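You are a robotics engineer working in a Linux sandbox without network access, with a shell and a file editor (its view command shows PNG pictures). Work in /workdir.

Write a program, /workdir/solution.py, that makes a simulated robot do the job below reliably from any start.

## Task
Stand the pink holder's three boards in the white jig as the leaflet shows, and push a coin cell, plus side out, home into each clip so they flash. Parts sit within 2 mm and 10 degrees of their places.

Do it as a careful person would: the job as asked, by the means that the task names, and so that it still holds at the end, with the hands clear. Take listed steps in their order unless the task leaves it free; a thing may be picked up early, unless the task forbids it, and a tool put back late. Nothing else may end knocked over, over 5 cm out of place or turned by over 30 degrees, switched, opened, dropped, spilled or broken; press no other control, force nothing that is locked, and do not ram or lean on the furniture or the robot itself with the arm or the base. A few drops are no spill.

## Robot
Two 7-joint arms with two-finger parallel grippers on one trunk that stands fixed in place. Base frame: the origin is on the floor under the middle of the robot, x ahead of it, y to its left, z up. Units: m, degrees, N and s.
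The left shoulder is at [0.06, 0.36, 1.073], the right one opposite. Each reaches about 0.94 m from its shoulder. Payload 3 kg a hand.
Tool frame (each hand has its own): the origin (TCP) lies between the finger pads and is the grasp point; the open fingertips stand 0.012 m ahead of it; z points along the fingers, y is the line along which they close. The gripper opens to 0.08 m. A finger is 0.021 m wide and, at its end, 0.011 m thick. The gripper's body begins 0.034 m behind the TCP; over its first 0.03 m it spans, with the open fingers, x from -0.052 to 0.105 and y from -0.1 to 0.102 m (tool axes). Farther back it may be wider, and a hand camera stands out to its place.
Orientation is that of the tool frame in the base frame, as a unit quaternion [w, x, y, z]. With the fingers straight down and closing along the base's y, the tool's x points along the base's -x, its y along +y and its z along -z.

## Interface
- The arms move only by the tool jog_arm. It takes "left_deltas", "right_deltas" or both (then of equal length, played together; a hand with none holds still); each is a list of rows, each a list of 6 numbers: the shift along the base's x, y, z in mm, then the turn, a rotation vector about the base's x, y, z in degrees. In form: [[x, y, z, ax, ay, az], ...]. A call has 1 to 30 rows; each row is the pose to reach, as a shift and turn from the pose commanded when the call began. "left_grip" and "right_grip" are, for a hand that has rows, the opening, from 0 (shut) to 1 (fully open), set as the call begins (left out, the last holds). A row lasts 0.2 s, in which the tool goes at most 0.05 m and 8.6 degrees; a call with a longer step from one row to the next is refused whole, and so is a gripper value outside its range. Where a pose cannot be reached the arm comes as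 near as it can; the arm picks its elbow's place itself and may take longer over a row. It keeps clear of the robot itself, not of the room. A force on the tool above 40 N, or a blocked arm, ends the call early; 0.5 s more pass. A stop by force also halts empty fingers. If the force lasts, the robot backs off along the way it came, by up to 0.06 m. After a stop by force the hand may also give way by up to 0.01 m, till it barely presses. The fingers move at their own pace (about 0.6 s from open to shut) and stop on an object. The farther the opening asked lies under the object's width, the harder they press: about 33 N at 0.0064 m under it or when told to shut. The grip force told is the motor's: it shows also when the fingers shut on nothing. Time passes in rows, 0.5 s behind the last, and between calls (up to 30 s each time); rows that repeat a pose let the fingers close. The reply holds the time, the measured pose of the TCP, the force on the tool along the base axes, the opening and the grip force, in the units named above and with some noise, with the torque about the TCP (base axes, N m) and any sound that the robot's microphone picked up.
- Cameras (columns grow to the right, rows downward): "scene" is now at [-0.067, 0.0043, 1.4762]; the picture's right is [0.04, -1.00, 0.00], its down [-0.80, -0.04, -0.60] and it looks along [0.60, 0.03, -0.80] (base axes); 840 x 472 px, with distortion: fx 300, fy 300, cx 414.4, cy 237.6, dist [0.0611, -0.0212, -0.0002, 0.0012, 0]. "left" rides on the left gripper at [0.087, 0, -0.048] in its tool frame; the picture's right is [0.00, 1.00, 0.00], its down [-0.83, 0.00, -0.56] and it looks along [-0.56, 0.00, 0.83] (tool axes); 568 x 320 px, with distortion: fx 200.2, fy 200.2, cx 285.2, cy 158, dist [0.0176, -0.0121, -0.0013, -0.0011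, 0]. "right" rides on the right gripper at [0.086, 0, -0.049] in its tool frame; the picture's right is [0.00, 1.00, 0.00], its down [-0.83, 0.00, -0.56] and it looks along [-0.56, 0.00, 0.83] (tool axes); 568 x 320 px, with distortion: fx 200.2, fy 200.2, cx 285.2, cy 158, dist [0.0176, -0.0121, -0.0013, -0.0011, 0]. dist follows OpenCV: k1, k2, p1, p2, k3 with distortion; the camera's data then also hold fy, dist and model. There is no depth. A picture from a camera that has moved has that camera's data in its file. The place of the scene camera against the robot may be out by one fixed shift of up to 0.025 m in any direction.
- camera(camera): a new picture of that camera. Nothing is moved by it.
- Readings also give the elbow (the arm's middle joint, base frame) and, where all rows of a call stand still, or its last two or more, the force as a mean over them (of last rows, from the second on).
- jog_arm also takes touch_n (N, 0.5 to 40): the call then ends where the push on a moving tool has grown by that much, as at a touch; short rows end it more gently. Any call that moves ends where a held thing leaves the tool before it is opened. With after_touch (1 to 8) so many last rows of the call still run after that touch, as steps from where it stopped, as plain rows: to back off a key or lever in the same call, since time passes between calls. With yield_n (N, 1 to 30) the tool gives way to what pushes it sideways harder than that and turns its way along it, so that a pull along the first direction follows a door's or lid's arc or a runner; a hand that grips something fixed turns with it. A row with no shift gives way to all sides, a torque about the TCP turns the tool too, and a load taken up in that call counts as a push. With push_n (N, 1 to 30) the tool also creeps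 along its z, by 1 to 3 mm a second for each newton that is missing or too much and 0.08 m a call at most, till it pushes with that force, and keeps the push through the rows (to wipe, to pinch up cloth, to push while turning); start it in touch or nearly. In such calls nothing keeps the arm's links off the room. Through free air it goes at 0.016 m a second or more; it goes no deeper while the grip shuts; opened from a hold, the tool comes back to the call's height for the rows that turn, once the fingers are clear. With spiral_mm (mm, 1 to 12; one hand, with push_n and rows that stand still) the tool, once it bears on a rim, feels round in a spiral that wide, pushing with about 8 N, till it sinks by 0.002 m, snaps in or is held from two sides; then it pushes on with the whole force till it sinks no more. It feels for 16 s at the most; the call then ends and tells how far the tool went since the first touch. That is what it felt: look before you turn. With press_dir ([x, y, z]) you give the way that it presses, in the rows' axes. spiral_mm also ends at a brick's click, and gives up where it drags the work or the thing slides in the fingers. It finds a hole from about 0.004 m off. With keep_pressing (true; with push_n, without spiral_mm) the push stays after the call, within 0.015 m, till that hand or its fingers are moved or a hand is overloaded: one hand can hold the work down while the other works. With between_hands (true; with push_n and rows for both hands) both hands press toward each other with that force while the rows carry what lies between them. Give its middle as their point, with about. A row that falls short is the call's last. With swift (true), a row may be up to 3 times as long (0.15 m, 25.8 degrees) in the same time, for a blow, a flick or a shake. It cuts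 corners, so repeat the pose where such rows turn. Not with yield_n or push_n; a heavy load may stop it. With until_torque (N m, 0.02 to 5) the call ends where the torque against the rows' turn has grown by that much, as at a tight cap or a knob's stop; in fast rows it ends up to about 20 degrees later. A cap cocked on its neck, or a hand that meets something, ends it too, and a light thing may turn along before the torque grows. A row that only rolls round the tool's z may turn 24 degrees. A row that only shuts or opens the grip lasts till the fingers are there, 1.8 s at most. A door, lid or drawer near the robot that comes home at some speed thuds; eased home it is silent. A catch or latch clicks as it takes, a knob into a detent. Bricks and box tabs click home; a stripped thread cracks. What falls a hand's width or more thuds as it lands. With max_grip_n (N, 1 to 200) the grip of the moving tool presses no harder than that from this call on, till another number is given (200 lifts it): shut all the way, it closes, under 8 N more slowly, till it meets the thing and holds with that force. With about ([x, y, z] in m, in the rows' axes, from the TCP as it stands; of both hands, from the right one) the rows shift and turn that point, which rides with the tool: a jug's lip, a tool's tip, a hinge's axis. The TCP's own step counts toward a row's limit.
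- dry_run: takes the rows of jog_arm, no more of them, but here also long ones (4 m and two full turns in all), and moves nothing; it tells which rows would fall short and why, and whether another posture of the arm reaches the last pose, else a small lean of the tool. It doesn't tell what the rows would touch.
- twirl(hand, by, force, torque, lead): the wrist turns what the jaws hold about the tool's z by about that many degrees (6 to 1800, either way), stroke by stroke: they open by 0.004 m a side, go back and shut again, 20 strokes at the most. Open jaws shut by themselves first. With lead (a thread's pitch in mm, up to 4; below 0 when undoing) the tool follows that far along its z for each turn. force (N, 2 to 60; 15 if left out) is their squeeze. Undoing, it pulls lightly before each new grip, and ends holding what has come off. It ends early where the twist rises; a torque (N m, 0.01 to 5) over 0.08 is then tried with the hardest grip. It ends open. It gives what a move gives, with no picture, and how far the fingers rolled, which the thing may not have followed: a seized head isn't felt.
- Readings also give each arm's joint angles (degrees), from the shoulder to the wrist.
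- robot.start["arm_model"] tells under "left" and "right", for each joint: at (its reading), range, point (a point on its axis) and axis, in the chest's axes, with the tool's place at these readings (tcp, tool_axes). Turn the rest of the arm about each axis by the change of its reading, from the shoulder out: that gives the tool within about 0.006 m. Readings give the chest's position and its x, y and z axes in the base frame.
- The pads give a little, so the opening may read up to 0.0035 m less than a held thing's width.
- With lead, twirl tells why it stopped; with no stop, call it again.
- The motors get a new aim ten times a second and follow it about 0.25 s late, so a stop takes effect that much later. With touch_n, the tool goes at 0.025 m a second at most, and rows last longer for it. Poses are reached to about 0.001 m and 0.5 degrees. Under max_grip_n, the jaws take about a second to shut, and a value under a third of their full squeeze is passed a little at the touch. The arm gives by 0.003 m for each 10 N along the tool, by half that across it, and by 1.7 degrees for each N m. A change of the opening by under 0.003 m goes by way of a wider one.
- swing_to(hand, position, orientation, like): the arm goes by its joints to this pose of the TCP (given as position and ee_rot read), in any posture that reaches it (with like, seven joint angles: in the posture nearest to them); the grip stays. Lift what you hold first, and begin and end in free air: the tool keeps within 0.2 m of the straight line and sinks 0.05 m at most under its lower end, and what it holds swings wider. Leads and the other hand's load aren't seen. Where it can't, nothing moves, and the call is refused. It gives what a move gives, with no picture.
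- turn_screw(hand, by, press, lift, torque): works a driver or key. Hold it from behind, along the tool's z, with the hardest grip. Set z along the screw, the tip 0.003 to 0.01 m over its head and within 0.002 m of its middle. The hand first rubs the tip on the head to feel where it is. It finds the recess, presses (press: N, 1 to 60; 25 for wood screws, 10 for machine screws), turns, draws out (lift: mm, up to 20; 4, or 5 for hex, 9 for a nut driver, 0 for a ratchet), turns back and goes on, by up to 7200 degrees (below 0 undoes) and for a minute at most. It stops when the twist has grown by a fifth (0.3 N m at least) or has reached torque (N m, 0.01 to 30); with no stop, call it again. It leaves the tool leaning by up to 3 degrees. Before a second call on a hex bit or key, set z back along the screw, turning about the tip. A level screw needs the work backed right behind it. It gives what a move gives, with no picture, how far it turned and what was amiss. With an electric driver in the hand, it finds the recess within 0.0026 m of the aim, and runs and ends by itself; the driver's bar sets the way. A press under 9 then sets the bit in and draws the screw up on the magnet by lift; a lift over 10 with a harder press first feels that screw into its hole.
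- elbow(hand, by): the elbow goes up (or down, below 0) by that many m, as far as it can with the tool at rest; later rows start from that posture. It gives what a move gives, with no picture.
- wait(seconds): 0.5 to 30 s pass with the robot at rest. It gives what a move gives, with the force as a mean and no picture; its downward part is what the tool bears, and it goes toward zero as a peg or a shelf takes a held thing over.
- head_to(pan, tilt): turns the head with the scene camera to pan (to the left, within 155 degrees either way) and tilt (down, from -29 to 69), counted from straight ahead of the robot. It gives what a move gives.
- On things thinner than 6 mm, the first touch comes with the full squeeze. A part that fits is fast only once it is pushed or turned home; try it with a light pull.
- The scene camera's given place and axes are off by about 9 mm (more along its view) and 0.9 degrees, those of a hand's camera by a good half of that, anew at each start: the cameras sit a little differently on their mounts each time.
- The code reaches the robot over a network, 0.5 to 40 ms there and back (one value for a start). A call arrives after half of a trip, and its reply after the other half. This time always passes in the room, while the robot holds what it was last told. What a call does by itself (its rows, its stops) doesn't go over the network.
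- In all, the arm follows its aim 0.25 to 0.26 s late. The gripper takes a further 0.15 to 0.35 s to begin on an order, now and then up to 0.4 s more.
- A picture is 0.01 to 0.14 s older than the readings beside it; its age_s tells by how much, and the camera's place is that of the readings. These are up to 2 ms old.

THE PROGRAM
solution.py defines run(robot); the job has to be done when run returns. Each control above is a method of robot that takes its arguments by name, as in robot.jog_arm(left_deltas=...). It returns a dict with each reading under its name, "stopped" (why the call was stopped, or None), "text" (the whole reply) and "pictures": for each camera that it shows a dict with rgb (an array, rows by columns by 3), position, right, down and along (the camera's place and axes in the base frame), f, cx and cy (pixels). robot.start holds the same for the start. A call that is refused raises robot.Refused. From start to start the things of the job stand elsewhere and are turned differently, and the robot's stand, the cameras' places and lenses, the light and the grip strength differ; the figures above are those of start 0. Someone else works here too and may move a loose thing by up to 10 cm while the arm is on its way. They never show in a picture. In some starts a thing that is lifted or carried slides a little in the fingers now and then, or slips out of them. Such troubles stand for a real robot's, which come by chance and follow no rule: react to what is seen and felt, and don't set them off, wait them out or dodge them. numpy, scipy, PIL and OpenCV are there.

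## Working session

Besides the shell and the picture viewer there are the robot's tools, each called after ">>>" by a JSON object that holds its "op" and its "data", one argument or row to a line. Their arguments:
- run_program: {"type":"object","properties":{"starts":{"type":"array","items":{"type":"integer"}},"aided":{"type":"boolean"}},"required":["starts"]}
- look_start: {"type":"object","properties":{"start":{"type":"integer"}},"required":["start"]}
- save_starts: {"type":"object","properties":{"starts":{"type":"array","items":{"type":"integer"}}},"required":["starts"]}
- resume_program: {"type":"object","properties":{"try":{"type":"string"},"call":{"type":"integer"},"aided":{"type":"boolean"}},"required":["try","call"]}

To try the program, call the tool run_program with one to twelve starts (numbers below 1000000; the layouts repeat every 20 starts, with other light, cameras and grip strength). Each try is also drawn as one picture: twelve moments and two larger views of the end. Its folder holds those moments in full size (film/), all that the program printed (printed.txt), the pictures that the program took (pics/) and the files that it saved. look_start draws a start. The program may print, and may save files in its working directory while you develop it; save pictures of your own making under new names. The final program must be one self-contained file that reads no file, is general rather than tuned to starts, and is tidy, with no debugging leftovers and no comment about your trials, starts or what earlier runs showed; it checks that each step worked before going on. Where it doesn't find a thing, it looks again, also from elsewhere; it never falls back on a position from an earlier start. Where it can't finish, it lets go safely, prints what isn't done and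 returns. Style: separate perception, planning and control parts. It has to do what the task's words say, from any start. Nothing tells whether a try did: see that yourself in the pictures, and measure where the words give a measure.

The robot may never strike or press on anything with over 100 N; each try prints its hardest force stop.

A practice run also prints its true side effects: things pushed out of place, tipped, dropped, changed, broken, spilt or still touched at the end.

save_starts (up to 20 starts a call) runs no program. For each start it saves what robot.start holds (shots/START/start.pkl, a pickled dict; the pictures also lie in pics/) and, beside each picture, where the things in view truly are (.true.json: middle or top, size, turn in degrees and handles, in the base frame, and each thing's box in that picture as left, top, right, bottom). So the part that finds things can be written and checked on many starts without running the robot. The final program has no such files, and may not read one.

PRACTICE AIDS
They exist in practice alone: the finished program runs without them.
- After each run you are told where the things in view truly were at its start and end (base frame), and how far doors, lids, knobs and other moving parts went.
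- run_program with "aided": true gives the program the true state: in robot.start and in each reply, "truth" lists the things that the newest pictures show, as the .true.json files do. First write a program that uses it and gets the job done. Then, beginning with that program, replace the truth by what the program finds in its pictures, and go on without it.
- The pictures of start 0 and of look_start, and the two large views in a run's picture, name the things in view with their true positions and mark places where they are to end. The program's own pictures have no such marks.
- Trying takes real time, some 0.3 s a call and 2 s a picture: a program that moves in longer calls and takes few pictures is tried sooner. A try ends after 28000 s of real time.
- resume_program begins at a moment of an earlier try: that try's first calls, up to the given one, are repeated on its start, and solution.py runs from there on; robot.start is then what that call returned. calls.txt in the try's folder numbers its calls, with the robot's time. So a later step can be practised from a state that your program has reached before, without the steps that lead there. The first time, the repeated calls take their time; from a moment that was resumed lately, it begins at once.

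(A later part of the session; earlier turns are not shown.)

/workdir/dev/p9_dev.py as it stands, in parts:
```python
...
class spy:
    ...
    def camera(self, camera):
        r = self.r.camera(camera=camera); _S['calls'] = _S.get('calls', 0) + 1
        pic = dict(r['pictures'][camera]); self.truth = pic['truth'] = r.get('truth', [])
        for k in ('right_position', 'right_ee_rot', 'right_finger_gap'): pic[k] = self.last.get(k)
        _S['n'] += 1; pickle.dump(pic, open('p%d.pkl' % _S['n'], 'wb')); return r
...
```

```bash
cd /workdir; cut -c1-260 runs/059_start999984/calls.txt | sed -n 140,299p | paste - - - - ; ls runs/059_start999984/pics runs/059_start999984/film
```

```text
140 244.9 s jog_arm	141 248.2 s jog_arm	142 250.3 s jog_arm	143 252.6 s jog_arm
144 253.9 s jog_arm	145 256.1 s jog_arm	146 260.5 s jog_arm	147 260.5 s camera
148 261.5 s wait	149 261.5 s camera	150 263.2 s wait	151 263.2 s camera
152 264.4 s wait	153 264.4 s camera	154 266.4 s wait	155 266.4 s camera
156 268.0 s wait	157 268.0 s camera	158 272.0 s jog_arm	159 274.1 s jog_arm
160 274.1 s camera	161 277.6 s jog_arm	162 279.1 s jog_arm	163 280.0 s jog_arm
164 281.6 s jog_arm	165 284.3 s jog_arm	166 285.8 s jog_arm	167 287.3 s jog_arm
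168 288.8 s jog_arm	169 289.7 s jog_arm	170 290.6 s jog_arm	171 291.5 s jog_arm
172 293.2 s jog_arm	173 295.1 s jog_arm	174 296.5 s jog_arm	175 298.0 s jog_arm
176 298.9 s jog_arm	177 299.8 s jog_arm	178 300.7 s jog_arm	179 301.6 s jog_arm
180 303.8 s jog_arm	181 305.7 s jog_arm	182 307.0 s jog_arm	183 310.3 s jog_arm
184 310.3 s camera	185 312.3 s jog_arm	186 316.6 s jog_arm	187 316.6 s camera
188 320.8 s jog_arm	189 322.9 s jog_arm	190 322.9 s camera	191 325.1 s jog_arm
192 329.4 s jog_arm	193 329.4 s camera	194 333.6 s jog_arm	195 335.7 s jog_arm
196 335.7 s camera	197 338.9 s jog_arm	198 340.4 s jog_arm	199 341.4 s jog_arm
200 344.1 s jog_arm	201 345.6 s jog_arm	202 347.0 s jog_arm	203 348.5 s jog_arm
204 349.4 s jog_arm	205 350.3 s jog_arm	206 351.2 s jog_arm	207 352.1 s jog_arm
208 353.9 s jog_arm	209 355.8 s jog_arm	210 357.7 s jog_arm	211 359.2 s jog_arm
212 362.3 s jog_arm	213 364.6 s jog_arm	214 365.6 s jog_arm	215 366.5 s jog_arm
216 373.6 s jog_arm	217 376.3 s jog_arm	218 379.1 s jog_arm	219 380.8 s jog_arm
220 387.9 s jog_arm	221 390.4 s jog_arm	222 392.6 s jog_arm	223 393.7 s jog_arm
224 400.8 s jog_arm	225 403.9 s jog_arm	226 406.3 s jog_arm	227 407.4 s jog_arm
228 408.3 s jog_arm	229 409.2 s jog_arm	230 416.3 s jog_arm	231 418.4 s jog_arm
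232 421.2 s jog_arm	233 422.3 s jog_arm	234 425.4 s jog_arm	235 427.3 s jog_arm
236 430.1 s jog_arm	237 431.6 s jog_arm	238 433.7 s jog_arm	239 438.0 s jog_arm
240 438.0 s camera	241 439.1 s wait	242 439.1 s camera	243 440.2 s jog_arm
244 440.2 s camera	245 441.4 s wait	246 441.4 s camera	247 443.1 s wait
248 443.1 s camera	249 444.4 s wait	250 444.4 s camera	251 446.4 s wait
252 446.4 s camera	253 448.0 s wait	254 448.1 s camera	255 449.3 s wait
256 449.3 s camera	257 451.1 s wait	258 451.1 s camera	259 452.5 s wait
260 452.5 s camera	261 454.5 s wait	262 454.5 s camera	263 456.2 s wait
264 456.2 s camera	265 457.5 s wait	266 457.5 s camera	267 459.4 s wait
268 459.4 s camera	269 461.0 s wait	270 461.0 s camera	271 462.1 s wait
272 462.1 s camera	273 463.9 s wait	274 463.9 s camera	275 465.3 s wait
276 465.3 s camera	277 467.3 s wait	278 467.4 s camera	279 468.9 s wait
280 468.9 s camera	281 470.2 s wait	282 470.2 s camera	283 472.0 s wait
284 472.0 s camera	285 473.5 s wait	286 473.5 s camera	287 475.6 s wait
288 475.6 s camera	289 477.3 s wait	290 477.3 s camera	291 478.6 s wait
292 482.5 s jog_arm	293 484.6 s jog_arm	294 484.6 s camera	295 486.1 s jog_arm
296 486.1 s camera	297 487.4 s jog_arm	298 487.4 s camera	299 489.3 s jog_arm
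runs/059_start999984/film:
00_0s.png
01_27s.png
02_55s.png
03_82s.png
04_104s.png
05_133s.png
06_167s.png
07_210s.png
08_264s.png
09_329s.png
10_409s.png
11_489s.png

runs/059_start999984/pics:
000_left.json
000_left.png
000_right.json
000_right.png
000_scene.json
000_scene.png
003_right.json
003_right.png
006_right.json
006_right.png
008_right.json
008_right.png
010_right.json
010_right.png
013_right.json
013_right.png
015_right.json
015_right.png
018_right.json
018_right.png
020_right.json
020_right.png
024_right.json
024_right.png
026_right.json
026_right.png
029_right.json
029_right.png
056_right.json
056_right.png
059_right.json
059_right.png
063_right.json
063_right.png
088_right.json
088_right.png
091_right.json
091_right.png
123_right.json
123_right.png
125_right.json
125_right.png
178_right.json
178_right.png
180_right.json
180_right.png
182_right.json
182_right.png
185_right.json
185_right.png
187_right.json
187_right.png
189_right.json
189_right.png
192_right.json
192_right.png
218_right.json
218_right.png
222_right.json
222_right.png
225_right.json
225_right.png
229_right.json
229_right.png
232_right.json
232_right.png
281_right.json
281_right.png
283_right.json
283_right.png
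285_right.json
285_right.png
287_right.json
287_right.png
289_right.json
289_right.png
291_right.json
291_right.png
293_right.json
293_right.png
295_right.json
295_right.png
297_right.json
297_right.png
299_right.json
299_right.png
301_right.json
301_right.png
304_right.json
304_right.png
306_right.json
306_right.png
308_right.json
308_right.png
310_right.json
310_right.png
312_right.json
312_right.png
314_right.json
314_right.png
316_right.json
316_right.png
318_right.json
318_right.png
320_right.json
320_right.png
322_right.json
322_right.png
324_right.json
324_right.png
326_right.json
326_right.png
328_right.json
328_right.png
330_right.json
330_right.png
332_right.json
332_right.png
337_right.json
337_right.png
339_right.json
339_right.png
341_right.json
341_right.png
```

View /workdir/runs/059_start999984/film.png

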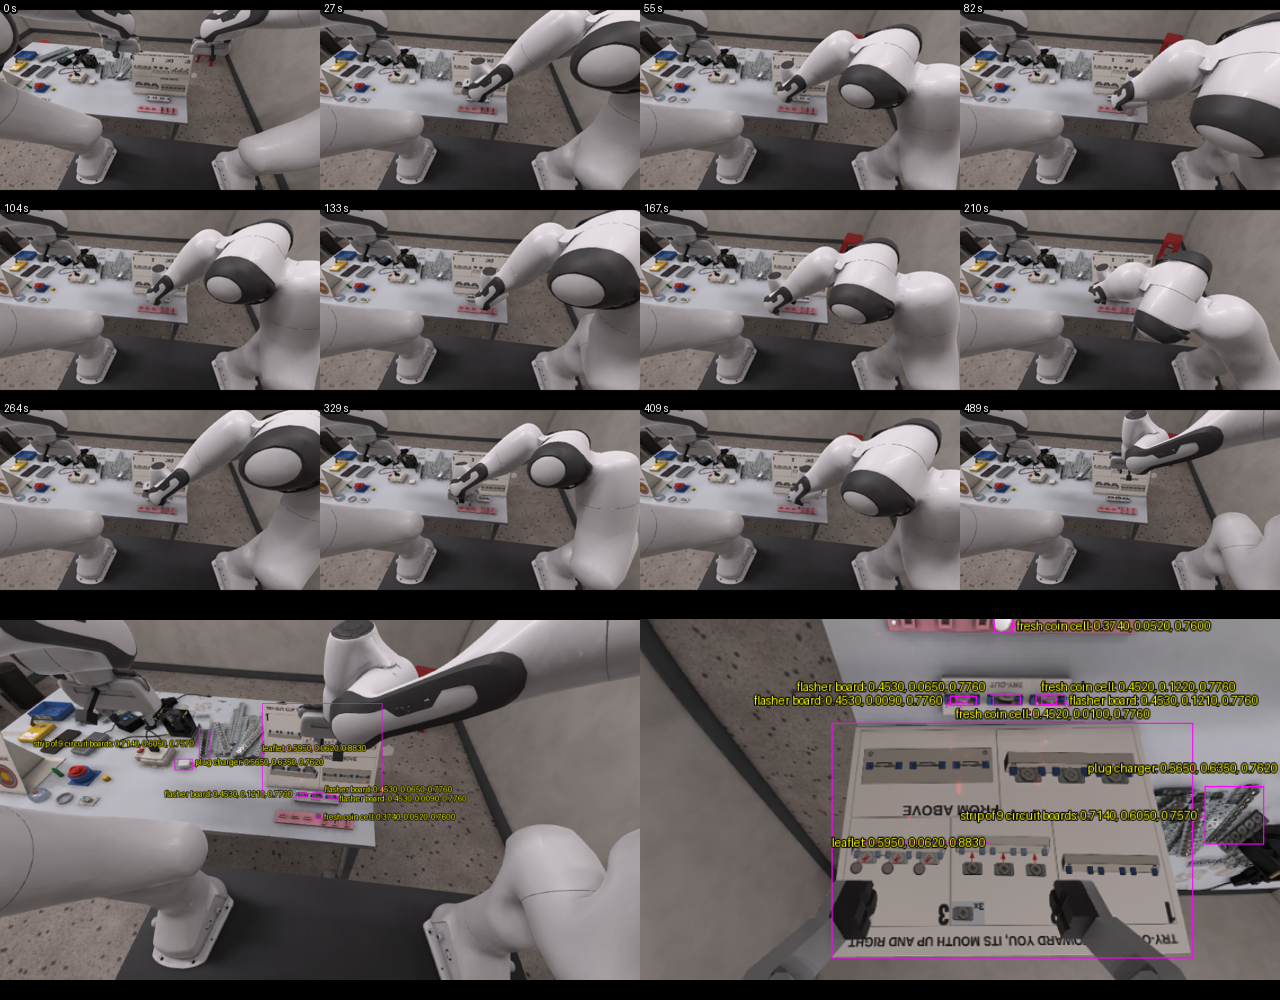

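```bash
cd /workdir; cat dev/p0_head.py dev/p3_plan.py dev/p9_dev.py dev/build.py
```

```text
"""Stand three flasher boards in the try-out jig and push a coin cell home into each clip.

Lengths are in mm and angles in degrees, except where the robot's interface is called.
The file has four parts: the shapes of the things, perception, planning and control.
"""
from dataclasses import dataclass
from typing import Callable

import cv2
import numpy as np
from scipy.ndimage import gaussian_filter, map_coordinates
from scipy.optimize import least_squares
from scipy.spatial.transform import Rotation

X, Y, Z = np.eye(3)


def turn(axis, degrees):
    return Rotation.from_rotvec(np.multiply(axis, degrees), degrees=True).as_matrix()


class Trouble(Exception):
    """A step did not work."""


# ======================================================================================
# Shapes. A fixture's frame lies on the table under its middle, x away from the robot.
# ======================================================================================

USUAL_TABLE_HEIGHT = 750.0          # first guess only; the survey measures it

HOLDER_SIZE = (51.1, 279.9, 6.4)
BOARD_POCKETS = (-35.0, -75.0, -115.0)
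CELL_POCKETS = (115.0, 70.0, 25.0)
BOARD_POCKET_SIZE = (43.1, 14.8, 16.1)
CELL_POCKET_SIZE = (11.7, 28.3, 14.1)

JIG_SIZE = (47.4, 165.2, 14.4)
SLOTS = (56.0, 0.0, -56.0)
SLOT_NAMES = ('left', 'middle', 'right')
POST_SIZE = (9.9, 8.5, 25.5)
POSTS = tuple(slot + side * 18.7 for slot in SLOTS for side in (1, -1))

POCKETED_HEIGHT = 18.0              # middle of a board or cell in its pocket
STANDING_HEIGHT = 26.3              # middle of a board in its slot
STANDING_LEAN = 5.0                 # a standing board leans toward its clip by the slot's play
BOARD_LEFT, BOARD_TOP = 16.5, 10.3  # edges of a board, from its middle
CELL_HOME = np.array([-2.05, -0.4, 0.0])                    # in a standing board's frame
CLIP_MOUTH = np.array([0, -np.cos(np.radians(47)), np.sin(np.radians(47))])


def box(y, size, foot=0.0):
    """Lowest and highest corner of a box on a fixture's long axis; size ends with its top."""
    return np.array([[-size[0] / 2, y - size[1] / 2, foot], [size[0] / 2, y + size[1] / 2, size[2]]])


HOLDER_BOXES = ([box(0, HOLDER_SIZE)]
                + [box(y, BOARD_POCKET_SIZE, HOLDER_SIZE[2]) for y in BOARD_POCKETS]
                + [box(y, CELL_POCKET_SIZE, HOLDER_SIZE[2]) for y in CELL_POCKETS])
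HOLDER_CONTENTS = ([box(y, (34, 6, 29), 17) for y in BOARD_POCKETS]
                   + [box(y, (3, 20, 28), 15) for y in CELL_POCKETS])
JIG_BOXES = [box(0, JIG_SIZE)] + [box(y, POST_SIZE, JIG_SIZE[2]) for y in POSTS]


@dataclass
class Frame:
    origin: np.ndarray
    axes: np.ndarray

    @staticmethod
    def on_table(x, y, yaw, height):
        return Frame(np.array([x, y, height], float), turn(Z, yaw))

    def point(self, *local):
        return self.outward(np.array(local, float))

    def outward(self, points):
        return points @ self.axes.T + self.origin

    def inward(self, points):
        return (points - self.origin) @ self.axes

    def shifted(self, shift):
        return Frame(self.origin + shift, self.axes)


def standing(jig, slot, lean=STANDING_LEAN):
    """Frame of a board that stands in a slot: x out of its back, y to the left, z up its face."""
    return Frame(jig.point(-0.2, slot, STANDING_HEIGHT), jig.axes @ turn(Y, -lean))


# ======================================================================================
# Planning: poses of the tool
# ======================================================================================

FINGERS_DOWN = np.diag([-1.0, 1.0, -1.0])
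FINGERTIP, FINGER_WIDTH = 11.8, 21.0
GRIP = 15.0             # height of the TCP over the middle of a board or cell that it holds
LIFT = 37.0             # takes a part clear of its neighbours and of the jig
SAFE_HEIGHT = 290.0     # over the table; clears all that stands on it
SETTING_LEAN = 7.0      # keeps the gripper's body off the leaflet behind the jig
PINCH_LEVEL = 4.0       # the fingertip that backs a board ends this far over the board's middle


def tool(frame, point, yaw=0.0, pitch=0.0, roll=0.0):
    """Fingers down at a point of a frame; at yaw 0 they close along its y, the camera on the near side."""
    return Frame(frame.point(*point), frame.axes @ turn(X, roll) @ turn(Y, pitch) @ turn(Z, yaw) @ FINGERS_DOWN)


def drawn_back(pose, distance):
    return Frame(pose.point(0, 0, -distance), pose.axes)


def parking_pose(holder):
    """For the left hand, out of the right one's way."""
    return Frame(np.array([420, holder.origin[1] + 500, holder.origin[2] + SAFE_HEIGHT + 40]), FINGERS_DOWN)


def high_poses(holder):
    return [tool(holder, (x, y, SAFE_HEIGHT)) for x, y in ((40, 0), (-10, -80), (40, 80))]


def overview_poses(holder):
    return [tool(holder, point) for point in ((35, 0, 180), (25, -25, 160), (25, 25, 200))]


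def survey_poses(holder):
    """Views from all round, so that an error of the camera's mount shows as such."""
    return [tool(holder, (65, 0, 105)),
            tool(holder, (40, 0, 100), pitch=25),
            tool(holder, (30, 0, 100), pitch=-25),
            tool(holder, (45, 40, 100), yaw=-90),
            tool(holder, (50, 30, 110), roll=22),
            tool(holder, (50, -30, 110), roll=-22),
            tool(holder, (28, 0, 105), yaw=180),
            tool(holder, (45, -40, 100), yaw=90)]


def board_face_poses(holder, pocket):
    """The sides of a pocketed board (along y), each with a pose that shows it."""
    return [(side, tool(holder, (0, pocket + side * off, 65), yaw=-90 * side))
            for off in (-10, 10) for side in (-1, 1)]


def cell_face_poses(holder, pocket):
    """The sides of a pocketed cell (along x), each with a pose that shows it."""
    return [(side, tool(holder, (side * 10, pocket + off, 55), yaw=90 + 90 * side, pitch=15 * side))
            for off in (0, 25) for side in (-1, 1)]


def board_grip_pose(holder, pocket, clip_side):
    """The grip that has the clip toward the robot once the hand is at yaw 90."""
    return tool(holder, (0, pocket, POCKETED_HEIGHT + GRIP), yaw=90 - 90 * clip_side)


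def cell_grip_pose(holder, pocket, plus_side):
    """The grip that has the plus side toward the robot once the hand is at yaw 90."""
    return tool(holder, (0, pocket, POCKETED_HEIGHT + GRIP), yaw=-90 * plus_side)


def board_set_pose(jig, slot, height, across=0.0, along=0.0):
    """The held board this far over its seat, shifted across the slot (x) and along it (y)."""
    return tool(standing(jig, slot, SETTING_LEAN), (across - 1.3, along - 0.2, GRIP - 0.5 + height), yaw=90)


def cell_feed_pose(board, way, clearance):
    """The held cell this far out along the clip's mouth, and this far off the board's face."""
    middle = CELL_HOME + way * CLIP_MOUTH + 0.3 * np.cross(CLIP_MOUTH, X) - clearance * X
    return drawn_back(tool(board, middle, yaw=90, pitch=-1), GRIP)


def pinch_pose(board, gap, right_level, standoff):
    """The left finger backs the board's left edge while the right one bears on the cell's rim.

    The hand is yawed so that the right finger passes the standoff in front of the board's
    middle plane, and rolled so that its tip is at right_level.
    """
    roll = -np.degrees(np.arcsin((right_level - PINCH_LEVEL) / gap))
    across, closing, ahead = (turn(X, roll) @ turn(Z, -12) @ FINGERS_DOWN).T
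    left_tip = np.array([0, BOARD_LEFT - 1, PINCH_LEVEL])
    right_corner = left_tip - closing * gap - across * FINGER_WIDTH / 2
    point = left_tip - closing * gap / 2 - ahead * FINGERTIP
    return tool(board, point - across * (standoff + right_corner[0]) / across[0], yaw=-12, roll=roll)


def stroke_start_level(gap):
    """Where the right fingertip meets the rim of a cell that leaves this gap between the fingers."""
    return np.clip(1.5 * (gap - 25.7) + 3, 3, 7)


def seat_check_poses(jig, slot):
    return [tool(jig, (22, slot, 88), pitch=-10), tool(jig, (15, slot + 15, 90), pitch=-10)]


def lamp_check_pose(jig):
    """The lamps are on the boards' backs."""
    return tool(jig, (-65, 0, 80), yaw=180)
import pickle
np.set_printoptions(precision=2, suppress=True, linewidth=200)
_S = {'n': 0, 'log': None, 'robot': None}
def log(*a):
    line = ' '.join(('%.2f' % x) if isinstance(x, (float, np.floating)) else str(x).replace('\n', '') for x in a)
    with open('log.txt', 'a') as f: f.write('[%d p%d] %s\n' % (_S.get('calls', 0), _S['n'], line))
class spy:
    def __init__(self, robot): self.r = robot; self.start = robot.start; _S['robot'] = self; self.last = robot.start; self.truth = []
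    def camera(self, camera):
        r = self.r.camera(camera=camera); _S['calls'] = _S.get('calls', 0) + 1
        pic = dict(r['pictures'][camera]); self.truth = pic['truth'] = r.get('truth', [])
        for k in ('right_position', 'right_ee_rot', 'right_finger_gap'): pic[k] = self.last.get(k)
        _S['n'] += 1; pickle.dump(pic, open('p%d.pkl' % _S['n'], 'wb')); return r
    def __getattr__(self, name):
        def call(**k):
            self.last = getattr(self.r, name)(**k); _S['calls'] = _S.get('calls', 0) + 1
            ex = [x for x in self.last['text'].split('\n') if x and not x.startswith(('left', 'right', 'chest', 'head', 'time', 'stops')) and 'as much as was asked' not in x]
            if ex: log('!!', ex)
            return self.last
        if name == 'Refused': return self.r.Refused
        return call
def keep(site):
    np.save('site.npy', site.numbers); log('site', site.numbers)
def _parts():
    return [t for t in _S['robot'].truth or [] if t['name'] in ('flasher board', 'fresh coin cell')]
def inhand(hand, tag):
    if 'truth' not in _S['robot'].start: return log(tag, 'gap', hand.gap)
    hand.look(); T = _parts(); P = hand.pose
    if not T: return log(tag, 'nothing', hand.gap)
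    t = min(T, key=lambda t: np.linalg.norm(1000 * np.array(t['centre']) - P.origin))
    log(tag, t['name'][-5:], P.inward(1000 * np.array(t['centre'])).round(1), t['yaw'], t['tilt'], round(1000 * (t['foot_top_z'][1] - t['foot_top_z'][0])), 'gap', hand.gap)
def placed(hand, board, tag):
    if 'truth' not in _S['robot'].start: return
    hand.look(); out = []
    for t in _parts():
        c = board.inward(1000 * np.array(t['centre']))
        if np.linalg.norm(c) < 28:
            if 'cell' in t['name']: c = c - CELL_HOME; c = np.array([c @ CLIP_MOUTH, c @ np.cross(CLIP_MOUTH, X), -c[0]])
            out.append((t['name'][-5:], c.round(1).tolist(), t['tilt']))
    log(tag, out)
import sys, re
dev = 'final' not in sys.argv
parts = ['p0_head', 'p1_see', 'p2_parts', 'p3_plan', 'p4_act']
s = '\n\n\n'.join(open('dev/%s.py' % p).read().strip('\n') for p in parts) + '\n'
if dev: s += '\n\n' + open('dev/p9_dev.py').read()
else: s = ''.join(l for l in s.splitlines(True) if '#DEV' not in l)
for a in sys.argv[1:]:
    if a.endswith('.py'): s += '\n\n' + open(a).read()
open('solution.py', 'w').write(s); compile(s, 'solution.py', 'exec'); print(len(s.splitlines()), 'lines', 'dev' if dev else 'final')
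```

```bash
cd /workdir; cat > solution.py <<'EOF'
import numpy as np
from PIL import Image
def run(robot):
    print(robot.start['text'])
    r = robot.camera(camera='right')
    Image.fromarray(r['pictures']['right']['rgb']).save('look.png')
    for t in r.get('truth', []):
        if t['name'] in ('flasher board', 'fresh coin cell'): print(t)
EOF
```

```text
(no output)
```

>>> {"op": "resume_program", "data": {
  "try": "059_start999984",
  "call": 172,
  "aided": true
}}

```text
start 999984: the program ran to its end; ended at 290 s after 1 calls; force stops 0; side effects: none; picture: runs/060_start999984/film.png
truly, at the start (base frame, m): fresh coin cell middle [0.36, 0.18, 0.768], turned -90.0 degrees; fresh coin cell middle [0.36, 0.135, 0.768], turned -90.0 degrees; flasher board middle [0.36, -0.05, 0.768], turned 0.0 degrees; fresh coin cell middle [0.36, 0.09, 0.768], turned -90.0 degrees; leaflet middle [0.594, 0.063, 0.883], turned -89.0 degrees; strip of 13 circuit boards middle [0.766, 0.383, 0.777], turned 74.0 degrees; strip of 11 circuit boards middle [0.745, 0.418, 0.774], turned 87.0 degrees; strip of 14 circuit boards middle [0.772, 0.314, 0.753], turned -93.0 degrees; strip of 13 circuit boards middle [0.787, 0.354, 0.765], turned -94.0 degrees; strip of 13 circuit boards middle [0.785, 0.343, 0.759], turned 88.0 degrees; strip of 14 circuit boards middle [0.779, 0.391, 0.766], turned -91.0 degrees; strip of 14 circuit boards middle [0.771, 0.419, 0.762], turned 94.0 degrees; strip of 14 circuit boards middle [0.792, 0.35, 0.753], turned -92.0 degrees; parts tray middle [0.81, -0.01, 0.767], turned 87.0 degrees; strip of 14 circuit boards middle [0.79, 0.385, 0.759], turned 91.0 degrees; strip of 14 circuit boards middle [0.773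, 0.449, 0.767], turned -82.0 degrees
truly, at the end (base frame, m): flasher board middle [0.453, 0.121, 0.776], turned -90.0 degrees; flasher board middle [0.453, 0.066, 0.776], turned -90.0 degrees; fresh coin cell middle [0.499, 0.031, 0.759], turned -67.0 degrees; flasher board middle [0.453, 0.01, 0.776], turned -90.0 degrees; fresh coin cell middle [0.36, 0.09, 0.768], turned -90.0 degrees; leaflet middle [0.594, 0.063, 0.883], turned -89.0 degrees; plug charger middle [0.565, 0.635, 0.762], turned 105.0 degrees; strip of 14 circuit boards middle [0.772, 0.314, 0.753], turned -93.0 degrees; strip of 9 circuit boards middle [0.714, 0.605, 0.757], turned 107.0 degrees; strip of 13 circuit boards middle [0.785, 0.343, 0.759], turned 88.0 degrees
time: 289.5
left_position: [0.4192, 0.5585, 1.08]
left_ee_rot: [0.0, 0.0, 1.0, 0.0]
left_ft_force: [-0.6, 0.3, 0.5]
left_moment: [0.01, -0.01, -0.02]
left_finger_gap: 0.0798
left_finger_force: 0.0
left_joint angles: [-11.1, -25.5, -16.5, 142.4, -7.9, 62.4, -22.3]
left_elbow: [-0.0077, 0.3705, 1.3914]
right_position: [0.4505, 0.0503, 0.8051]
right_ee_rot: [0.039, -0.705, 0.707, -0.037]
right_ft_force: [0.1, 0.3, -0.6]
right_moment: [0.04, 0.01, 0.0]
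right_finger_gap: 0.0
right_finger_force: 23.0
right_joint angles: [63.3, 29.0, -15.2, 126.1, 7.1, 21.8, -46.2]
right_elbow: [0.1791, -0.1719, 1.3135]
right joints allow a turn about the tool's z of: [200.0, -210.0]
chest position: [-0.0001, 0.0002, 1.073]
chest axes: [[1.0, 0.0, 0.0], [0.0, 1.0, -0.0001], [0.0, 0.0001, 1.0]]
head pan, tilt: [5.5, 54.2]
stopped in row 4 (right hand): the held thing left the tool; the commanded pose is now the measured one
{'name': 'flasher board', 'centre': [0.453, 0.121, 0.776], 'size': [0.034, 0.021, 0.006], 'yaw': -90.0, 'tilt': 95, 'foot_top_z': [0.766, 0.787]}
{'name': 'fresh coin cell', 'centre': [0.452, 0.121, 0.776], 'size': [0.02, 0.02, 0.003], 'yaw': -88.0, 'tilt': 95, 'foot_top_z': [0.764, 0.788]}
{'name': 'flasher board', 'centre': [0.453, 0.066, 0.776], 'size': [0.034, 0.021, 0.006], 'yaw': -90.0, 'tilt': 95, 'foot_top_z': [0.766, 0.787]}
{'name': 'fresh coin cell', 'centre': [0.499, 0.031, 0.759], 'size': [0.02, 0.02, 0.003], 'yaw': -67.0, 'tilt': 59, 'foot_top_z': [0.746, 0.772]}
{'name': 'flasher board', 'centre': [0.453, 0.01, 0.776], 'size': [0.034, 0.021, 0.006], 'yaw': -90.0, 'tilt': 94, 'foot_top_z': [0.766, 0.787]}
{'name': 'fresh coin cell', 'centre': [0.36, 0.09, 0.768], 'size': [0.02, 0.02, 0.003], 'yaw': -90.0, 'tilt': 90, 'foot_top_z': [0.758, 0.778]}
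```

>>> {"op": "resume_program", "data": {
  "try": "059_start999984",
  "call": 173,
  "aided": true
}}

```text
start 999984: the program ran to its end; ended at 291 s after 1 calls; force stops 0; side effects: none; picture: runs/061_start999984/film.png
truly, at the start (base frame, m): fresh coin cell middle [0.36, 0.18, 0.768], turned -90.0 degrees; fresh coin cell middle [0.36, 0.135, 0.768], turned -90.0 degrees; flasher board middle [0.36, -0.05, 0.768], turned 0.0 degrees; fresh coin cell middle [0.36, 0.09, 0.768], turned -90.0 degrees; leaflet middle [0.594, 0.063, 0.883], turned -89.0 degrees; strip of 13 circuit boards middle [0.766, 0.383, 0.777], turned 74.0 degrees; strip of 11 circuit boards middle [0.745, 0.418, 0.774], turned 87.0 degrees; strip of 14 circuit boards middle [0.772, 0.314, 0.753], turned -93.0 degrees; strip of 13 circuit boards middle [0.787, 0.354, 0.765], turned -94.0 degrees; strip of 13 circuit boards middle [0.785, 0.343, 0.759], turned 88.0 degrees; strip of 14 circuit boards middle [0.779, 0.391, 0.766], turned -91.0 degrees; strip of 14 circuit boards middle [0.771, 0.419, 0.762], turned 94.0 degrees; strip of 14 circuit boards middle [0.792, 0.35, 0.753], turned -92.0 degrees; parts tray middle [0.81, -0.01, 0.767], turned 87.0 degrees; strip of 14 circuit boards middle [0.79, 0.385, 0.759], turned 91.0 degrees; strip of 14 circuit boards middle [0.773, 0.449, 0.767], turned -82.0 degrees
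truly, at the end (base frame, m): flasher board middle [0.453, 0.121, 0.776], turned -90.0 degrees; flasher board middle [0.453, 0.066, 0.776], turned -90.0 degrees; fresh coin cell middle [0.499, 0.031, 0.759], turned -67.0 degrees; flasher board middle [0.453, 0.01, 0.776], turned -90.0 degrees; fresh coin cell middle [0.36, 0.09, 0.768], turned -90.0 degrees; leaflet middle [0.594, 0.063, 0.883], turned -89.0 degrees; plug charger middle [0.565, 0.635, 0.762], turned 105.0 degrees; parts tray middle [0.81, -0.01, 0.767], turned 87.0 degrees; strip of 14 circuit boards middle [0.772, 0.314, 0.753], turned -93.0 degrees; strip of 9 circuit boards middle [0.714, 0.605, 0.757], turned 107.0 degrees
time: 291.4
left_position: [0.4192, 0.5585, 1.08]
left_ee_rot: [0.0, 0.0, 1.0, 0.0]
left_ft_force: [-0.6, 0.2, 0.5]
left_moment: [0.02, -0.01, -0.02]
left_finger_gap: 0.0798
left_finger_force: 0.0
left_joint angles: [-11.1, -25.5, -16.5, 142.4, -7.9, 62.4, -22.3]
left_elbow: [-0.0077, 0.3705, 1.3914]
right_position: [0.448, 0.0509, 0.8303]
right_ee_rot: [0.039, -0.705, 0.707, -0.037]
right_ft_force: [0.1, 0.3, -0.6]
right_moment: [0.04, 0.01, 0.0]
right_finger_gap: 0.0
right_finger_force: 23.0
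right_joint angles: [64.4, 25.3, -16.3, 127.0, 5.5, 24.5, -45.0]
right_elbow: [0.1701, -0.1849, 1.3275]
right joints allow a turn about the tool's z of: [200.0, -210.0]
chest position: [-0.0001, 0.0001, 1.073]
chest axes: [[1.0, 0.0, 0.0], [0.0, 1.0, 0.0], [0.0, 0.0, 1.0]]
head pan, tilt: [5.5, 54.2]
{'name': 'flasher board', 'centre': [0.453, 0.121, 0.776], 'size': [0.034, 0.021, 0.006], 'yaw': -90.0, 'tilt': 95, 'foot_top_z': [0.766, 0.787]}
{'name': 'flasher board', 'centre': [0.453, 0.066, 0.776], 'size': [0.034, 0.021, 0.006], 'yaw': -90.0, 'tilt': 95, 'foot_top_z': [0.766, 0.787]}
{'name': 'fresh coin cell', 'centre': [0.499, 0.031, 0.759], 'size': [0.02, 0.02, 0.003], 'yaw': -67.0, 'tilt': 59, 'foot_top_z': [0.746, 0.772]}
{'name': 'flasher board', 'centre': [0.453, 0.01, 0.776], 'size': [0.034, 0.021, 0.006], 'yaw': -90.0, 'tilt': 94, 'foot_top_z': [0.766, 0.787]}
{'name': 'fresh coin cell', 'centre': [0.36, 0.09, 0.768], 'size': [0.02, 0.02, 0.003], 'yaw': -90.0, 'tilt': 90, 'foot_top_z': [0.758, 0.778]}
```

```bash
cd /workdir; cp dev/final_v1.txt solution.py; ls runs | tail -4
```

```text
059_start9146
059_start999984
060_start999984
061_start999984
```

```bash
cd /workdir; cat > solution.py <<'EOF'
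import numpy as np
from PIL import Image
from scipy.spatial.transform import Rotation
def run(robot):
    print([l for l in robot.start['text'].split('\n') if not l.startswith(('left','chest','head'))])
    r = robot.camera(camera='right')
    Image.fromarray(r['pictures']['right']['rgb']).save('look.png')
    p=np.array(robot.start['right_position']); R=Rotation.from_quat(np.roll(robot.start['right_ee_rot'],-1)).as_matrix()
    for t in r.get('truth', []):
        c=(np.array(t['centre'])-p)@R*1000
        if t['name'] in ('flasher board', 'fresh coin cell') and np.linalg.norm(c)<50: print(t, c.round(1))
EOF
```

```text
(no output)
```

>>> {"op": "resume_program", "data": {
  "try": "059_start999984",
  "call": 165,
  "aided": true
}}

```text
start 999984: the program ran to its end; ended at 281 s after 1 calls; force stops 0; side effects: try cell2 is still touched; picture: runs/062_start999984/film.png
truly, at the start (base frame, m): fresh coin cell middle [0.36, 0.18, 0.768], turned -90.0 degrees; fresh coin cell middle [0.36, 0.135, 0.768], turned -90.0 degrees; flasher board middle [0.36, -0.05, 0.768], turned 0.0 degrees; fresh coin cell middle [0.36, 0.09, 0.768], turned -90.0 degrees; leaflet middle [0.594, 0.063, 0.883], turned -89.0 degrees; strip of 13 circuit boards middle [0.766, 0.383, 0.777], turned 74.0 degrees; strip of 11 circuit boards middle [0.745, 0.418, 0.774], turned 87.0 degrees; strip of 14 circuit boards middle [0.772, 0.314, 0.753], turned -93.0 degrees; strip of 13 circuit boards middle [0.787, 0.354, 0.765], turned -94.0 degrees; strip of 13 circuit boards middle [0.785, 0.343, 0.759], turned 88.0 degrees; strip of 14 circuit boards middle [0.779, 0.391, 0.766], turned -91.0 degrees; strip of 14 circuit boards middle [0.771, 0.419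, 0.762], turned 94.0 degrees; strip of 14 circuit boards middle [0.792, 0.35, 0.753], turned -92.0 degrees; parts tray middle [0.81, -0.01, 0.767], turned 87.0 degrees; strip of 14 circuit boards middle [0.79, 0.385, 0.759], turned 91.0 degrees; strip of 14 circuit boards middle [0.773, 0.449, 0.767], turned -82.0 degrees
truly, at the end (base frame, m): flasher board middle [0.453, 0.121, 0.776], turned -90.0 degrees; fresh coin cell middle [0.452, 0.121, 0.776], turned -88.0 degrees; flasher board middle [0.453, 0.065, 0.776], turned -90.0 degrees; fresh coin cell middle [0.36, 0.135, 0.768], turned -90.0 degrees; flasher board middle [0.453, 0.01, 0.776], turned -90.0 degrees; fresh coin cell middle [0.36, 0.09, 0.768], turned -90.0 degrees; leaflet middle [0.594, 0.063, 0.883], turned -89.0 degrees; plug charger middle [0.565, 0.635, 0.762], turned 105.0 degrees; strip of 9 circuit boards middle [0.714, 0.605, 0.757], turned 107.0 degrees
['time: 281.3', 'right_position: [0.3601, 0.1349, 0.7835]', 'right_ee_rot: [0.001, 0.708, -0.706, 0.001]', 'right_ft_force: [1.1, 0.3, 0.1]', 'right_mean force: [-0.1, 0.1, 0.11]', 'right_moment: [-0.01, 0.03, 0.04]', 'right_finger_gap: 0.0021', 'right_finger_force: 29.3', 'right_joint angles: [69.3, 33.5, -9.8, 119.4, 11.3, 28.1, -39.1]', 'right_elbow: [0.161, -0.1386, 1.2897]', "right joints allow a turn about the tool's z of: [190.0, -210.0]"]
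{'name': 'fresh coin cell', 'centre': [0.36, 0.135, 0.768], 'size': [0.02, 0.02, 0.003], 'yaw': -90.0, 'tilt': 89, 'foot_top_z': [0.758, 0.778]} [-0.1  0.1 15.5]
{'name': 'fresh coin cell', 'centre': [0.36, 0.09, 0.768], 'size': [0.02, 0.02, 0.003], 'yaw': -90.0, 'tilt': 90, 'foot_top_z': [0.758, 0.778]} [44.9  0.2 15.6]
```

>>> {"op": "resume_program", "data": {
  "try": "059_start999984",
  "call": 171,
  "aided": true
}}

```text
start 999984: the program ran to its end; ended at 288 s after 1 calls; force stops 0; side effects: try cell2 is still touched; picture: runs/063_start999984/film.png
truly, at the start (base frame, m): fresh coin cell middle [0.36, 0.18, 0.768], turned -90.0 degrees; fresh coin cell middle [0.36, 0.135, 0.768], turned -90.0 degrees; flasher board middle [0.36, -0.05, 0.768], turned 0.0 degrees; fresh coin cell middle [0.36, 0.09, 0.768], turned -90.0 degrees; leaflet middle [0.594, 0.063, 0.883], turned -89.0 degrees; strip of 13 circuit boards middle [0.766, 0.383, 0.777], turned 74.0 degrees; strip of 11 circuit boards middle [0.745, 0.418, 0.774], turned 87.0 degrees; strip of 14 circuit boards middle [0.772, 0.314, 0.753], turned -93.0 degrees; strip of 13 circuit boards middle [0.787, 0.354, 0.765], turned -94.0 degrees; strip of 13 circuit boards middle [0.785, 0.343, 0.759], turned 88.0 degrees; strip of 14 circuit boards middle [0.779, 0.391, 0.766], turned -91.0 degrees; strip of 14 circuit boards middle [0.771, 0.419, 0.762], turned 94.0 degrees; strip of 14 circuit boards middle [0.792, 0.35, 0.753], turned -92.0 degrees; parts tray middle [0.81, -0.01, 0.767], turned 87.0 degrees; strip of 14 circuit boards middle [0.79, 0.385, 0.759], turned 91.0 degrees; strip of 14 circuit boards middle [0.773, 0.449, 0.767], turned -82.0 degrees
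truly, at the end (base frame, m): flasher board middle [0.453, 0.121, 0.776], turned -90.0 degrees; fresh coin cell middle [0.452, 0.121, 0.776], turned -88.0 degrees; flasher board middle [0.454, 0.065, 0.776], turned -90.0 degrees; fresh coin cell middle [0.452, 0.051, 0.792], turned -90.0 degrees; flasher board middle [0.453, 0.01, 0.776], turned -90.0 degrees; fresh coin cell middle [0.36, 0.09, 0.768], turned -90.0 degrees; leaflet middle [0.594, 0.063, 0.883], turned -89.0 degrees; plug charger middle [0.565, 0.635, 0.762], turned 105.0 degrees; parts tray middle [0.81, -0.01, 0.767], turned 87.0 degrees; strip of 14 circuit boards middle [0.772, 0.314, 0.753], turned -93.0 degrees; strip of 9 circuit boards middle [0.714, 0.605, 0.757], turned 107.0 degrees; strip of 13 circuit boards middle [0.785, 0.343, 0.759], turned 88.0 degrees
['time: 288.4', 'right_position: [0.4505, 0.0505, 0.8076]', 'right_ee_rot: [0.039, -0.705, 0.707, -0.037]', 'right_ft_force: [0.1, 0.3, -0.6]', 'right_moment: [0.04, 0.01, 0.0]', 'right_finger_gap: 0.002', 'right_finger_force: 29.3', 'right_joint angles: [63.5, 28.6, -15.4, 126.1, 7.0, 22.1, -46.2]', 'right_elbow: [0.1781, -0.1729, 1.3145]', "right joints allow a turn about the tool's z of: [200.0, -210.0]"]
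{'name': 'flasher board', 'centre': [0.454, 0.065, 0.776], 'size': [0.034, 0.021, 0.006], 'yaw': -90.0, 'tilt': 90, 'foot_top_z': [0.766, 0.787]} [-14.4  -0.   31.8]
{'name': 'fresh coin cell', 'centre': [0.452, 0.051, 0.792], 'size': [0.02, 0.02, 0.003], 'yaw': -90.0, 'tilt': 96, 'foot_top_z': [0.782, 0.802]} [-0.5  0.2 15.7]
```

```bash
cd /workdir; cp dev/final_v1.txt solution.py; ls runs | tail -4
```

```text
060_start999984
061_start999984
062_start999984
063_start999984
```

```bash
cd /workdir; cat dev/p1_see.py; sed -n 1,200p dev/p2_parts.py
```

```text
# ======================================================================================
# Perception
# ======================================================================================

def white_balanced(rgb):
    """Takes the colour cast out: the brighter things in the room are grey or white."""
    pixels = rgb.reshape(-1, 3)[::7]
    bright = pixels[pixels[:, 1] >= np.percentile(pixels[:, 1], 70)] + 1
    return rgb / np.median(bright / bright[:, 1:2], axis=0)


class View:
    """A picture with its camera. The mount is the camera's error: shift and turn, in its own axes."""

    def __init__(self, picture, mount=np.zeros(6)):
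        self.rgb = white_balanced(gaussian_filter(picture['rgb'].astype(np.float32), (0.5, 0.5, 0)))
        self.told = Frame(1000 * np.array(picture['position'], float),
                          np.array([picture['right'], picture['down'], picture['along']], float).T)
        self.focal = np.array([picture['f'], picture.get('fy', picture['f'])], float)
        self.middle = np.array([picture['cx'], picture['cy']], float)
        self.dist = np.array(picture.get('dist', np.zeros(5)), float)
        self.remount(mount)

    def remount(self, mount):
        self.camera = Frame(self.told.outward(mount[:3]), self.told.axes @ turn(mount[3:], 1))
        return self

    def project(self, points):
        """Pixels of points; those outside the lens's field land far off the picture."""
        seen = self.camera.inward(np.asarray(points, float))
        x, y = np.moveaxis(seen[..., :2] / np.maximum(seen[..., 2:], 1e-3), -1, 0)
        k1, k2, p1, p2, k3 = self.dist
        r = np.minimum(x * x + y * y, 4.0)
        gain = 1 + r * (k1 + r * (k2 + r * k3))
        bent = np.stack([x * gain + 2 * p1 * x * y + p2 * (r + 2 * x * x),
                         y * gain + 2 * p2 * x * y + p1 * (r + 2 * y * y)], -1)
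        return np.where(r[..., None] < 4, bent * self.focal + self.middle, -1000.0)

    def on_level(self, pixels, height):
        """Where the rays of these pixels meet a level plane."""
        flat = (np.asarray(pixels, float).reshape(-1, 1, 2) - self.middle) / self.focal
        flat = cv2.undistortPoints(flat, np.eye(3), self.dist).reshape(-1, 2)
        rays = np.c_[flat, np.ones(len(flat))] @ self.camera.axes.T
        return self.camera.origin + rays * (height - self.camera.origin[2]) / np.minimum(rays[:, 2:], -1e-3)

    def holds(self, pixels, margin=4):
        size = np.array(self.rgb.shape[1::-1])
        return np.all((pixels >= margin) & (pixels < size - margin), -1)

    def colours(self, pixels):
        where = [pixels[..., 1], pixels[..., 0]]
        return np.stack([map_coordinates(self.rgb[..., c], where, order=3, mode='nearest')
                         for c in range(3)], -1)

    def colours_at(self, points):
        return self.colours(self.project(points))


def is_pink(rgb):
    r, g, b = np.moveaxis(rgb, -1, 0)
    return (r > 1.2 * g + 3) & (r < 2.5 * g) & (b > 0.97 * g) & (r > 1.08 * b)


def is_blue(rgb):
    r, g, b = np.moveaxis(rgb, -1, 0)
    return (b > 1.45 * r + 6) & (b > 1.15 * g)


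def find_holder(view, table):
    """x, y and yaw of the pink patch that has the holder's size, or None."""
    mask = cv2.morphologyEx(is_pink(view.rgb).astype(np.uint8), cv2.MORPH_CLOSE, np.ones((3, 3)))
    best, best_misfit = None, 1.0
    for outline in cv2.findContours(mask, cv2.RETR_EXTERNAL, cv2.CHAIN_APPROX_NONE)[0]:
        if len(outline) < 60 or not view.holds(outline, 1).all():
            continue
        points = view.on_level(outline, table + HOLDER_SIZE[2])[:, :2].astype(np.float32)
        middle, (width, length), yaw = cv2.minAreaRect(points)
        if width > length:
            width, length, yaw = length, width, yaw + 90
        misfit = max(abs(length / HOLDER_SIZE[1] - 1) / 0.12, abs(width / HOLDER_SIZE[0] - 1) / 0.5)
        if misfit < best_misfit:
            best, best_misfit = np.array([*middle, (yaw + 90) % 180 - 90]), misfit
    return best


def blue_blobs(view):
    _, _, stats, middles = cv2.connectedComponentsWithStats(is_blue(view.rgb).astype(np.uint8))
    corner, size, area = stats[1:, :2], stats[1:, 2:4], stats[1:, 4]
    whole = view.holds(corner, 1) & view.holds(corner + size, 1)
    return middles[1:][whole & (area > 20)]


def post_middles(jig):
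    return jig.outward(np.array([[0, y, (JIG_SIZE[2] + POST_SIZE[2]) / 2] for y in POSTS]))


def find_jig(view, table):
    """x, y and yaw of the row of six blue posts, or None."""
    blobs = blue_blobs(view)
    if len(blobs) < len(POSTS):
        return None
    points = view.on_level(blobs, table + (JIG_SIZE[2] + POST_SIZE[2]) / 2)[:, :2]
    span = POSTS[0] - POSTS[-1]
    best, best_misfit = None, 1.0
    for left in points:
        for right in points[points[:, 1] < left[1]]:
            row = (left + right) / 2 + np.outer(POSTS, left - right) / span
            off = np.linalg.norm(row[:, None] - points, axis=2).min(1).max()
            misfit = max(off / 4.0, abs(np.linalg.norm(left - right) / span - 1) / 0.1)
            if misfit < best_misfit:
                yaw = np.degrees(np.arctan2(right[0] - left[0], left[1] - right[1]))
                best, best_misfit = np.array([*(left + right) / 2, yaw]), misfit
    return best


def match_posts(view, jig):
    """Numbers and pixels of the posts in a view whose camera may be some mm out."""
    blobs, posts = blue_blobs(view), post_middles(jig)
    best = np.zeros(0, int), np.zeros((0, 2))
    if len(blobs) == 0:
        return best
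    points = view.on_level(blobs, posts[0, 2])
    shifts = (points[:, None] - posts).reshape(-1, 3)
    for shift in sorted(shifts[np.linalg.norm(shifts, axis=1) < 30], key=np.linalg.norm):
        off = np.linalg.norm((posts + shift)[:, None] - points, axis=2)
        found = np.flatnonzero(off.min(1) < 7)
        if len(found) > max(3, len(best[0])):
            best = found, blobs[off.argmin(1)[found]]
    return best


def edge_samples(boxes):
    """Points on the top and upright edges of boxes, with the edge's direction at each."""
    points, directions = [], []
    for low, high in boxes:
        size = high - low
        for axis in range(3):
            count = int(np.clip(size[axis] / 2.5, 3, 24))
            inset = 0.2 if count < 6 else 0.08
            for corner in np.ndindex(2, 2, 2):
                if corner[axis] == 0 and (axis == 2 or corner[2] == 1):
                    part = np.tile(np.array(corner, float), (count, 1))
                    part[:, axis] = np.linspace(inset, 1 - inset, count)
                    points.append(low + size * part)
                    directions.append(np.tile(np.eye(3)[axis], (count, 1)))
    return np.vstack(points), np.vstack(directions)


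def unhidden(eye, points, boxes):
    free = np.ones(len(points), bool)
    rays = points - eye + 1e-9
    for low, high in boxes:
        a, b = (low + 0.05 - eye) / rays, (high - 0.05 - eye) / rays
        enter, leave = np.minimum(a, b).max(1), np.maximum(a, b).min(1)
        free &= ~((enter < leave) & (enter < 1) & (leave > 0))
    return free


@dataclass
class Edges:
    points: np.ndarray      # in the fixture's frame
    pixels: np.ndarray      # where they were found
    normals: np.ndarray
    weights: np.ndarray
    sought: int             # points looked for, found or not


def measure_edges(view, frame, boxes, contents, reach):
    """Finds a fixture's edges within some pixels of where they are expected."""
    points, directions = edge_samples(boxes)
    pixels = view.project(frame.outward(points))
    along = view.project(frame.outward(points + directions)) - pixels
    length = np.linalg.norm(along, axis=1)
    below_fingers = pixels[:, 1] < view.middle[1] + 45
    use = (view.holds(pixels) & below_fingers & (length > 0.2)
           & unhidden(frame.inward(view.camera.origin), points, boxes + contents))
    points, pixels = points[use], pixels[use]
    normals = along[use][:, ::-1] * [-1, 1] / length[use, None]
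    steps = np.arange(-reach - 0.5, reach + 0.51, 0.25)
    profile = view.colours(pixels[:, None] + normals[:, None] * steps[:, None])
    contrast = np.linalg.norm(profile[:, 4:] - profile[:, :-4], axis=-1)
    peak = contrast.argmax(1)
    inner = np.clip(peak, 1, contrast.shape[1] - 2)
    before, at, after = (contrast[np.arange(len(peak)), inner + k] for k in (-1, 0, 1))
    offset = steps[inner + 2] + 0.125 * (before - after) / (before - 2 * at + after - 1e-9)
    good = (peak == inner) & (at > 8)
    found = pixels + normals * offset[:, None]
    return Edges(points[good], found[good], normals[good], np.minimum(at[good] / 30, 1), len(points))


def edge_errors(view, frame, edges):
    return ((view.project(frame.outward(edges.points)) - edges.pixels) * edges.normals).sum(1)


def edge_support(views, mount, frame, boxes, contents):
    """The share of a fixture's visible edge points that the pictures show where they should be."""
    edges = [measure_edges(view.remount(mount), frame, boxes, contents, 3) for view in views]
    hits = sum((abs(edge_errors(view, frame, found)) < 0.5).sum() for view, found in zip(views, edges))
    log('support', hits, sum(found.sought for found in edges), hits / sum(found.sought for found in edges))  #DEV
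    return hits / max(sum(found.sought for found in edges), 500)


@dataclass
class Site:
    """The hand camera's mount and the places of the two fixtures."""
    mount: np.ndarray
    holder: Frame
    jig: Frame

    @staticmethod
    def of(numbers):
        table = numbers[12]
        return Site(numbers[:6], Frame.on_table(*numbers[6:9], table), Frame.on_table(*numbers[9:12], table))

    def fixtures(self):
        return (self.holder, HOLDER_BOXES, HOLDER_CONTENTS), (self.jig, JIG_BOXES, [])


def fit_site(views, holder, jig, table):
    """Fits mount, holder, jig and table height to views from all round; the first is an overview."""
    numbers = np.r_[np.zeros(6), holder, jig, table]
    matches = [match_posts(view, Site.of(numbers).jig) for view in views]
    if sum(len(found) > 0 for found, _ in matches) < 4:
        raise Trouble('the jig shows in too few pictures')

    def post_errors(trial):
        site = Site.of(trial)
        posts = post_middles(site.jig)
        errors = [(view.remount(site.mount).project(posts[found]) - pixels).ravel()
                  for view, (found, pixels) in zip(views, matches)]
        return np.concatenate(errors + [trial[3:6], trial[6:9] - holder])

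    numbers = least_squares(post_errors, numbers, loss='soft_l1').x
    holder = find_holder(views[0].remount(numbers[:6]), numbers[12])
    if holder is None:
        raise Trouble('the holder does not show in the overview')
    numbers[6:9] = holder

    for reach in (5, 3, 2, 1.5, 1.25):
        site = Site.of(numbers)
        edges = [[measure_edges(view.remount(site.mount), *fixture, reach) for fixture in site.fixtures()]
                 for view in views]

        def all_edge_errors(trial):
            site = Site.of(trial)
            return np.concatenate([edge_errors(view.remount(site.mount), frame, found) * found.weights
                                   for view, both in zip(views, edges)
                                   for frame, found in zip((site.holder, site.jig), both)])

        numbers = least_squares(all_edge_errors, numbers, loss='cauchy',
                                f_scale=max(0.3, reach / 5), max_nfev=15).x
    site = Site.of(numbers)
    site.numbers = numbers  #DEV
    if min(edge_support(views, site.mount, *fixture) for fixture in site.fixtures()) < 0.45:
        raise Trouble('holder and jig do not fit the pictures')
    return site
def patch(view, frame, xs, ys, zs):
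    """Colours on a grid of points in a frame."""
    return view.colours_at(frame.outward(np.stack(np.meshgrid(xs, ys, zs, indexing='ij'), -1)))


def pinkness(colours):
    return np.median(np.log(np.maximum(colours[..., 0], 1) / np.maximum(colours[..., 1], 1)))


def shows_clip(view, holder, pocket, side):
    """The steel clip mirrors the holder, so it looks pink and the board beside it does not."""
    heights = POCKETED_HEIGHT + np.linspace(2.5, 6, 4)
    clip = pinkness(patch(view, holder, np.linspace(-5, 5, 7), pocket + side * 3.6, heights))
    board = pinkness(patch(view, holder, [-14.5, -13.5, 13.5, 14.5], pocket - side * 0.3, heights + 1.5))
    plate = pinkness(patch(view, holder, [-23.5, 23.5], pocket + np.linspace(-8, 8, 5), HOLDER_SIZE[2]))
    log('clip', pocket, side, clip, board, plate)  #DEV
    return plate - board > 0.1 and clip - board > 0.55 * (plate - board)


def shows_plus(view, holder, pocket, side):
    """Looks for the stamped cross: four arms that are darker than the metal between them."""
    rays, radii = np.radians(np.arange(0, 360, 45)), np.tile([1.2, 2.1], 4)
    play = np.linspace(-1, 1, 7)
    best = 0.0
    for spin in np.radians(np.arange(-40, 41, 8)):
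        star = np.c_[np.zeros(8), radii * np.cos(rays + spin), radii * np.sin(rays + spin)]
        middles = np.stack(np.meshgrid(side * 1.6, pocket - 4.7 * np.sin(spin) + play,
                                       POCKETED_HEIGHT + 4.7 * np.cos(spin) + play), -1).reshape(-1, 1, 3)
        grey = view.colours_at(holder.outward(middles + star)).sum(-1)
        arms, between = grey[:, ::2], grey[:, 1::2]
        contrast = (np.minimum(between, np.roll(between, 1, 1)) - arms).min(1) / between.mean(1)
        best = max(best, contrast.max())
    log('plus', pocket, side, best)  #DEV
    return best > 0.1


def is_seated(view, board):
    """The board's top edge, dark against the jig, lies at the height of a seated board on both sides."""
    heights = np.arange(5, 16, 0.25)
    for side in (-1, 1):
        grey = patch(view, board, 0, side * np.linspace(4, 13, 10), heights)[0].mean((0, 2))
        rise = grey[6:] / grey[:-6] - 1
        log('edge', heights[rise.argmax() + 3], rise.max())  #DEV
        if rise.max() < 0.15 or abs(heights[rise.argmax() + 3] - BOARD_TOP) > 1.7:
            return False
    return True


def lamp_redness(view, board):
    """Red against green at the place of a standing board's lamp, so that the exposure plays no part."""
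    colours = patch(view, board, np.linspace(2, 5, 4), np.linspace(-17, -11, 7), np.linspace(-3, 5, 9))
    return np.log((colours[..., 0].mean() + 1) / (colours[..., 1].mean() + 1))
```

```bash
cd /workdir; ls -d runs/*start{4,24,104,5304,999984}; for d in runs/*start{4,24,104}; do [ -f $d/log.txt ] && (echo $d; grep -E "site" $d/log.txt); done; cat runs/059_start999984/pics/010_right.json
```

```text
runs/044_start4
runs/048_start4
runs/049_start4
runs/051_start24
runs/052_start104
runs/059_start5304
runs/059_start999984
runs/060_start999984
runs/061_start999984
runs/062_start999984
runs/063_start999984
runs/048_start4
[21 p9] site [ -0.8   -2.23   2.49   0.24  -0.41  -0.49 359.78  64.68   0.1  454.64  64.71   0.13 749.69]
runs/049_start4
[21 p9] site [ -0.68  -1.74   2.23   0.34  -0.44  -0.42 359.68  64.75   0.01 454.48  64.66  -0.02 750.09]
runs/051_start24
[22 p10] site [  6.63   6.69   0.87   0.31  -0.22   0.31 359.94  64.92   0.06 454.64  64.94   0.04 750.42]
runs/052_start104
[22 p10] site [ -5.14  -3.33  -3.23  -0.15  -0.31   0.38 359.79  64.87   0.07 454.7   64.81   0.1  749.44]
{"position": [0.3467, 0.0636, 0.9302], "right": [0.0089, 1.0, 0.0013], "down": [0.9871, -0.0089, 0.1601], "along": [0.1601, -0.0002, -0.9871], "f": 200.2, "cx": 285.2, "cy": 158.0, "fy": 200.2, "dist": [0.0176, -0.0121, -0.0013, -0.0011, 0], "model": "radial", "age_s": 0.018}
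```

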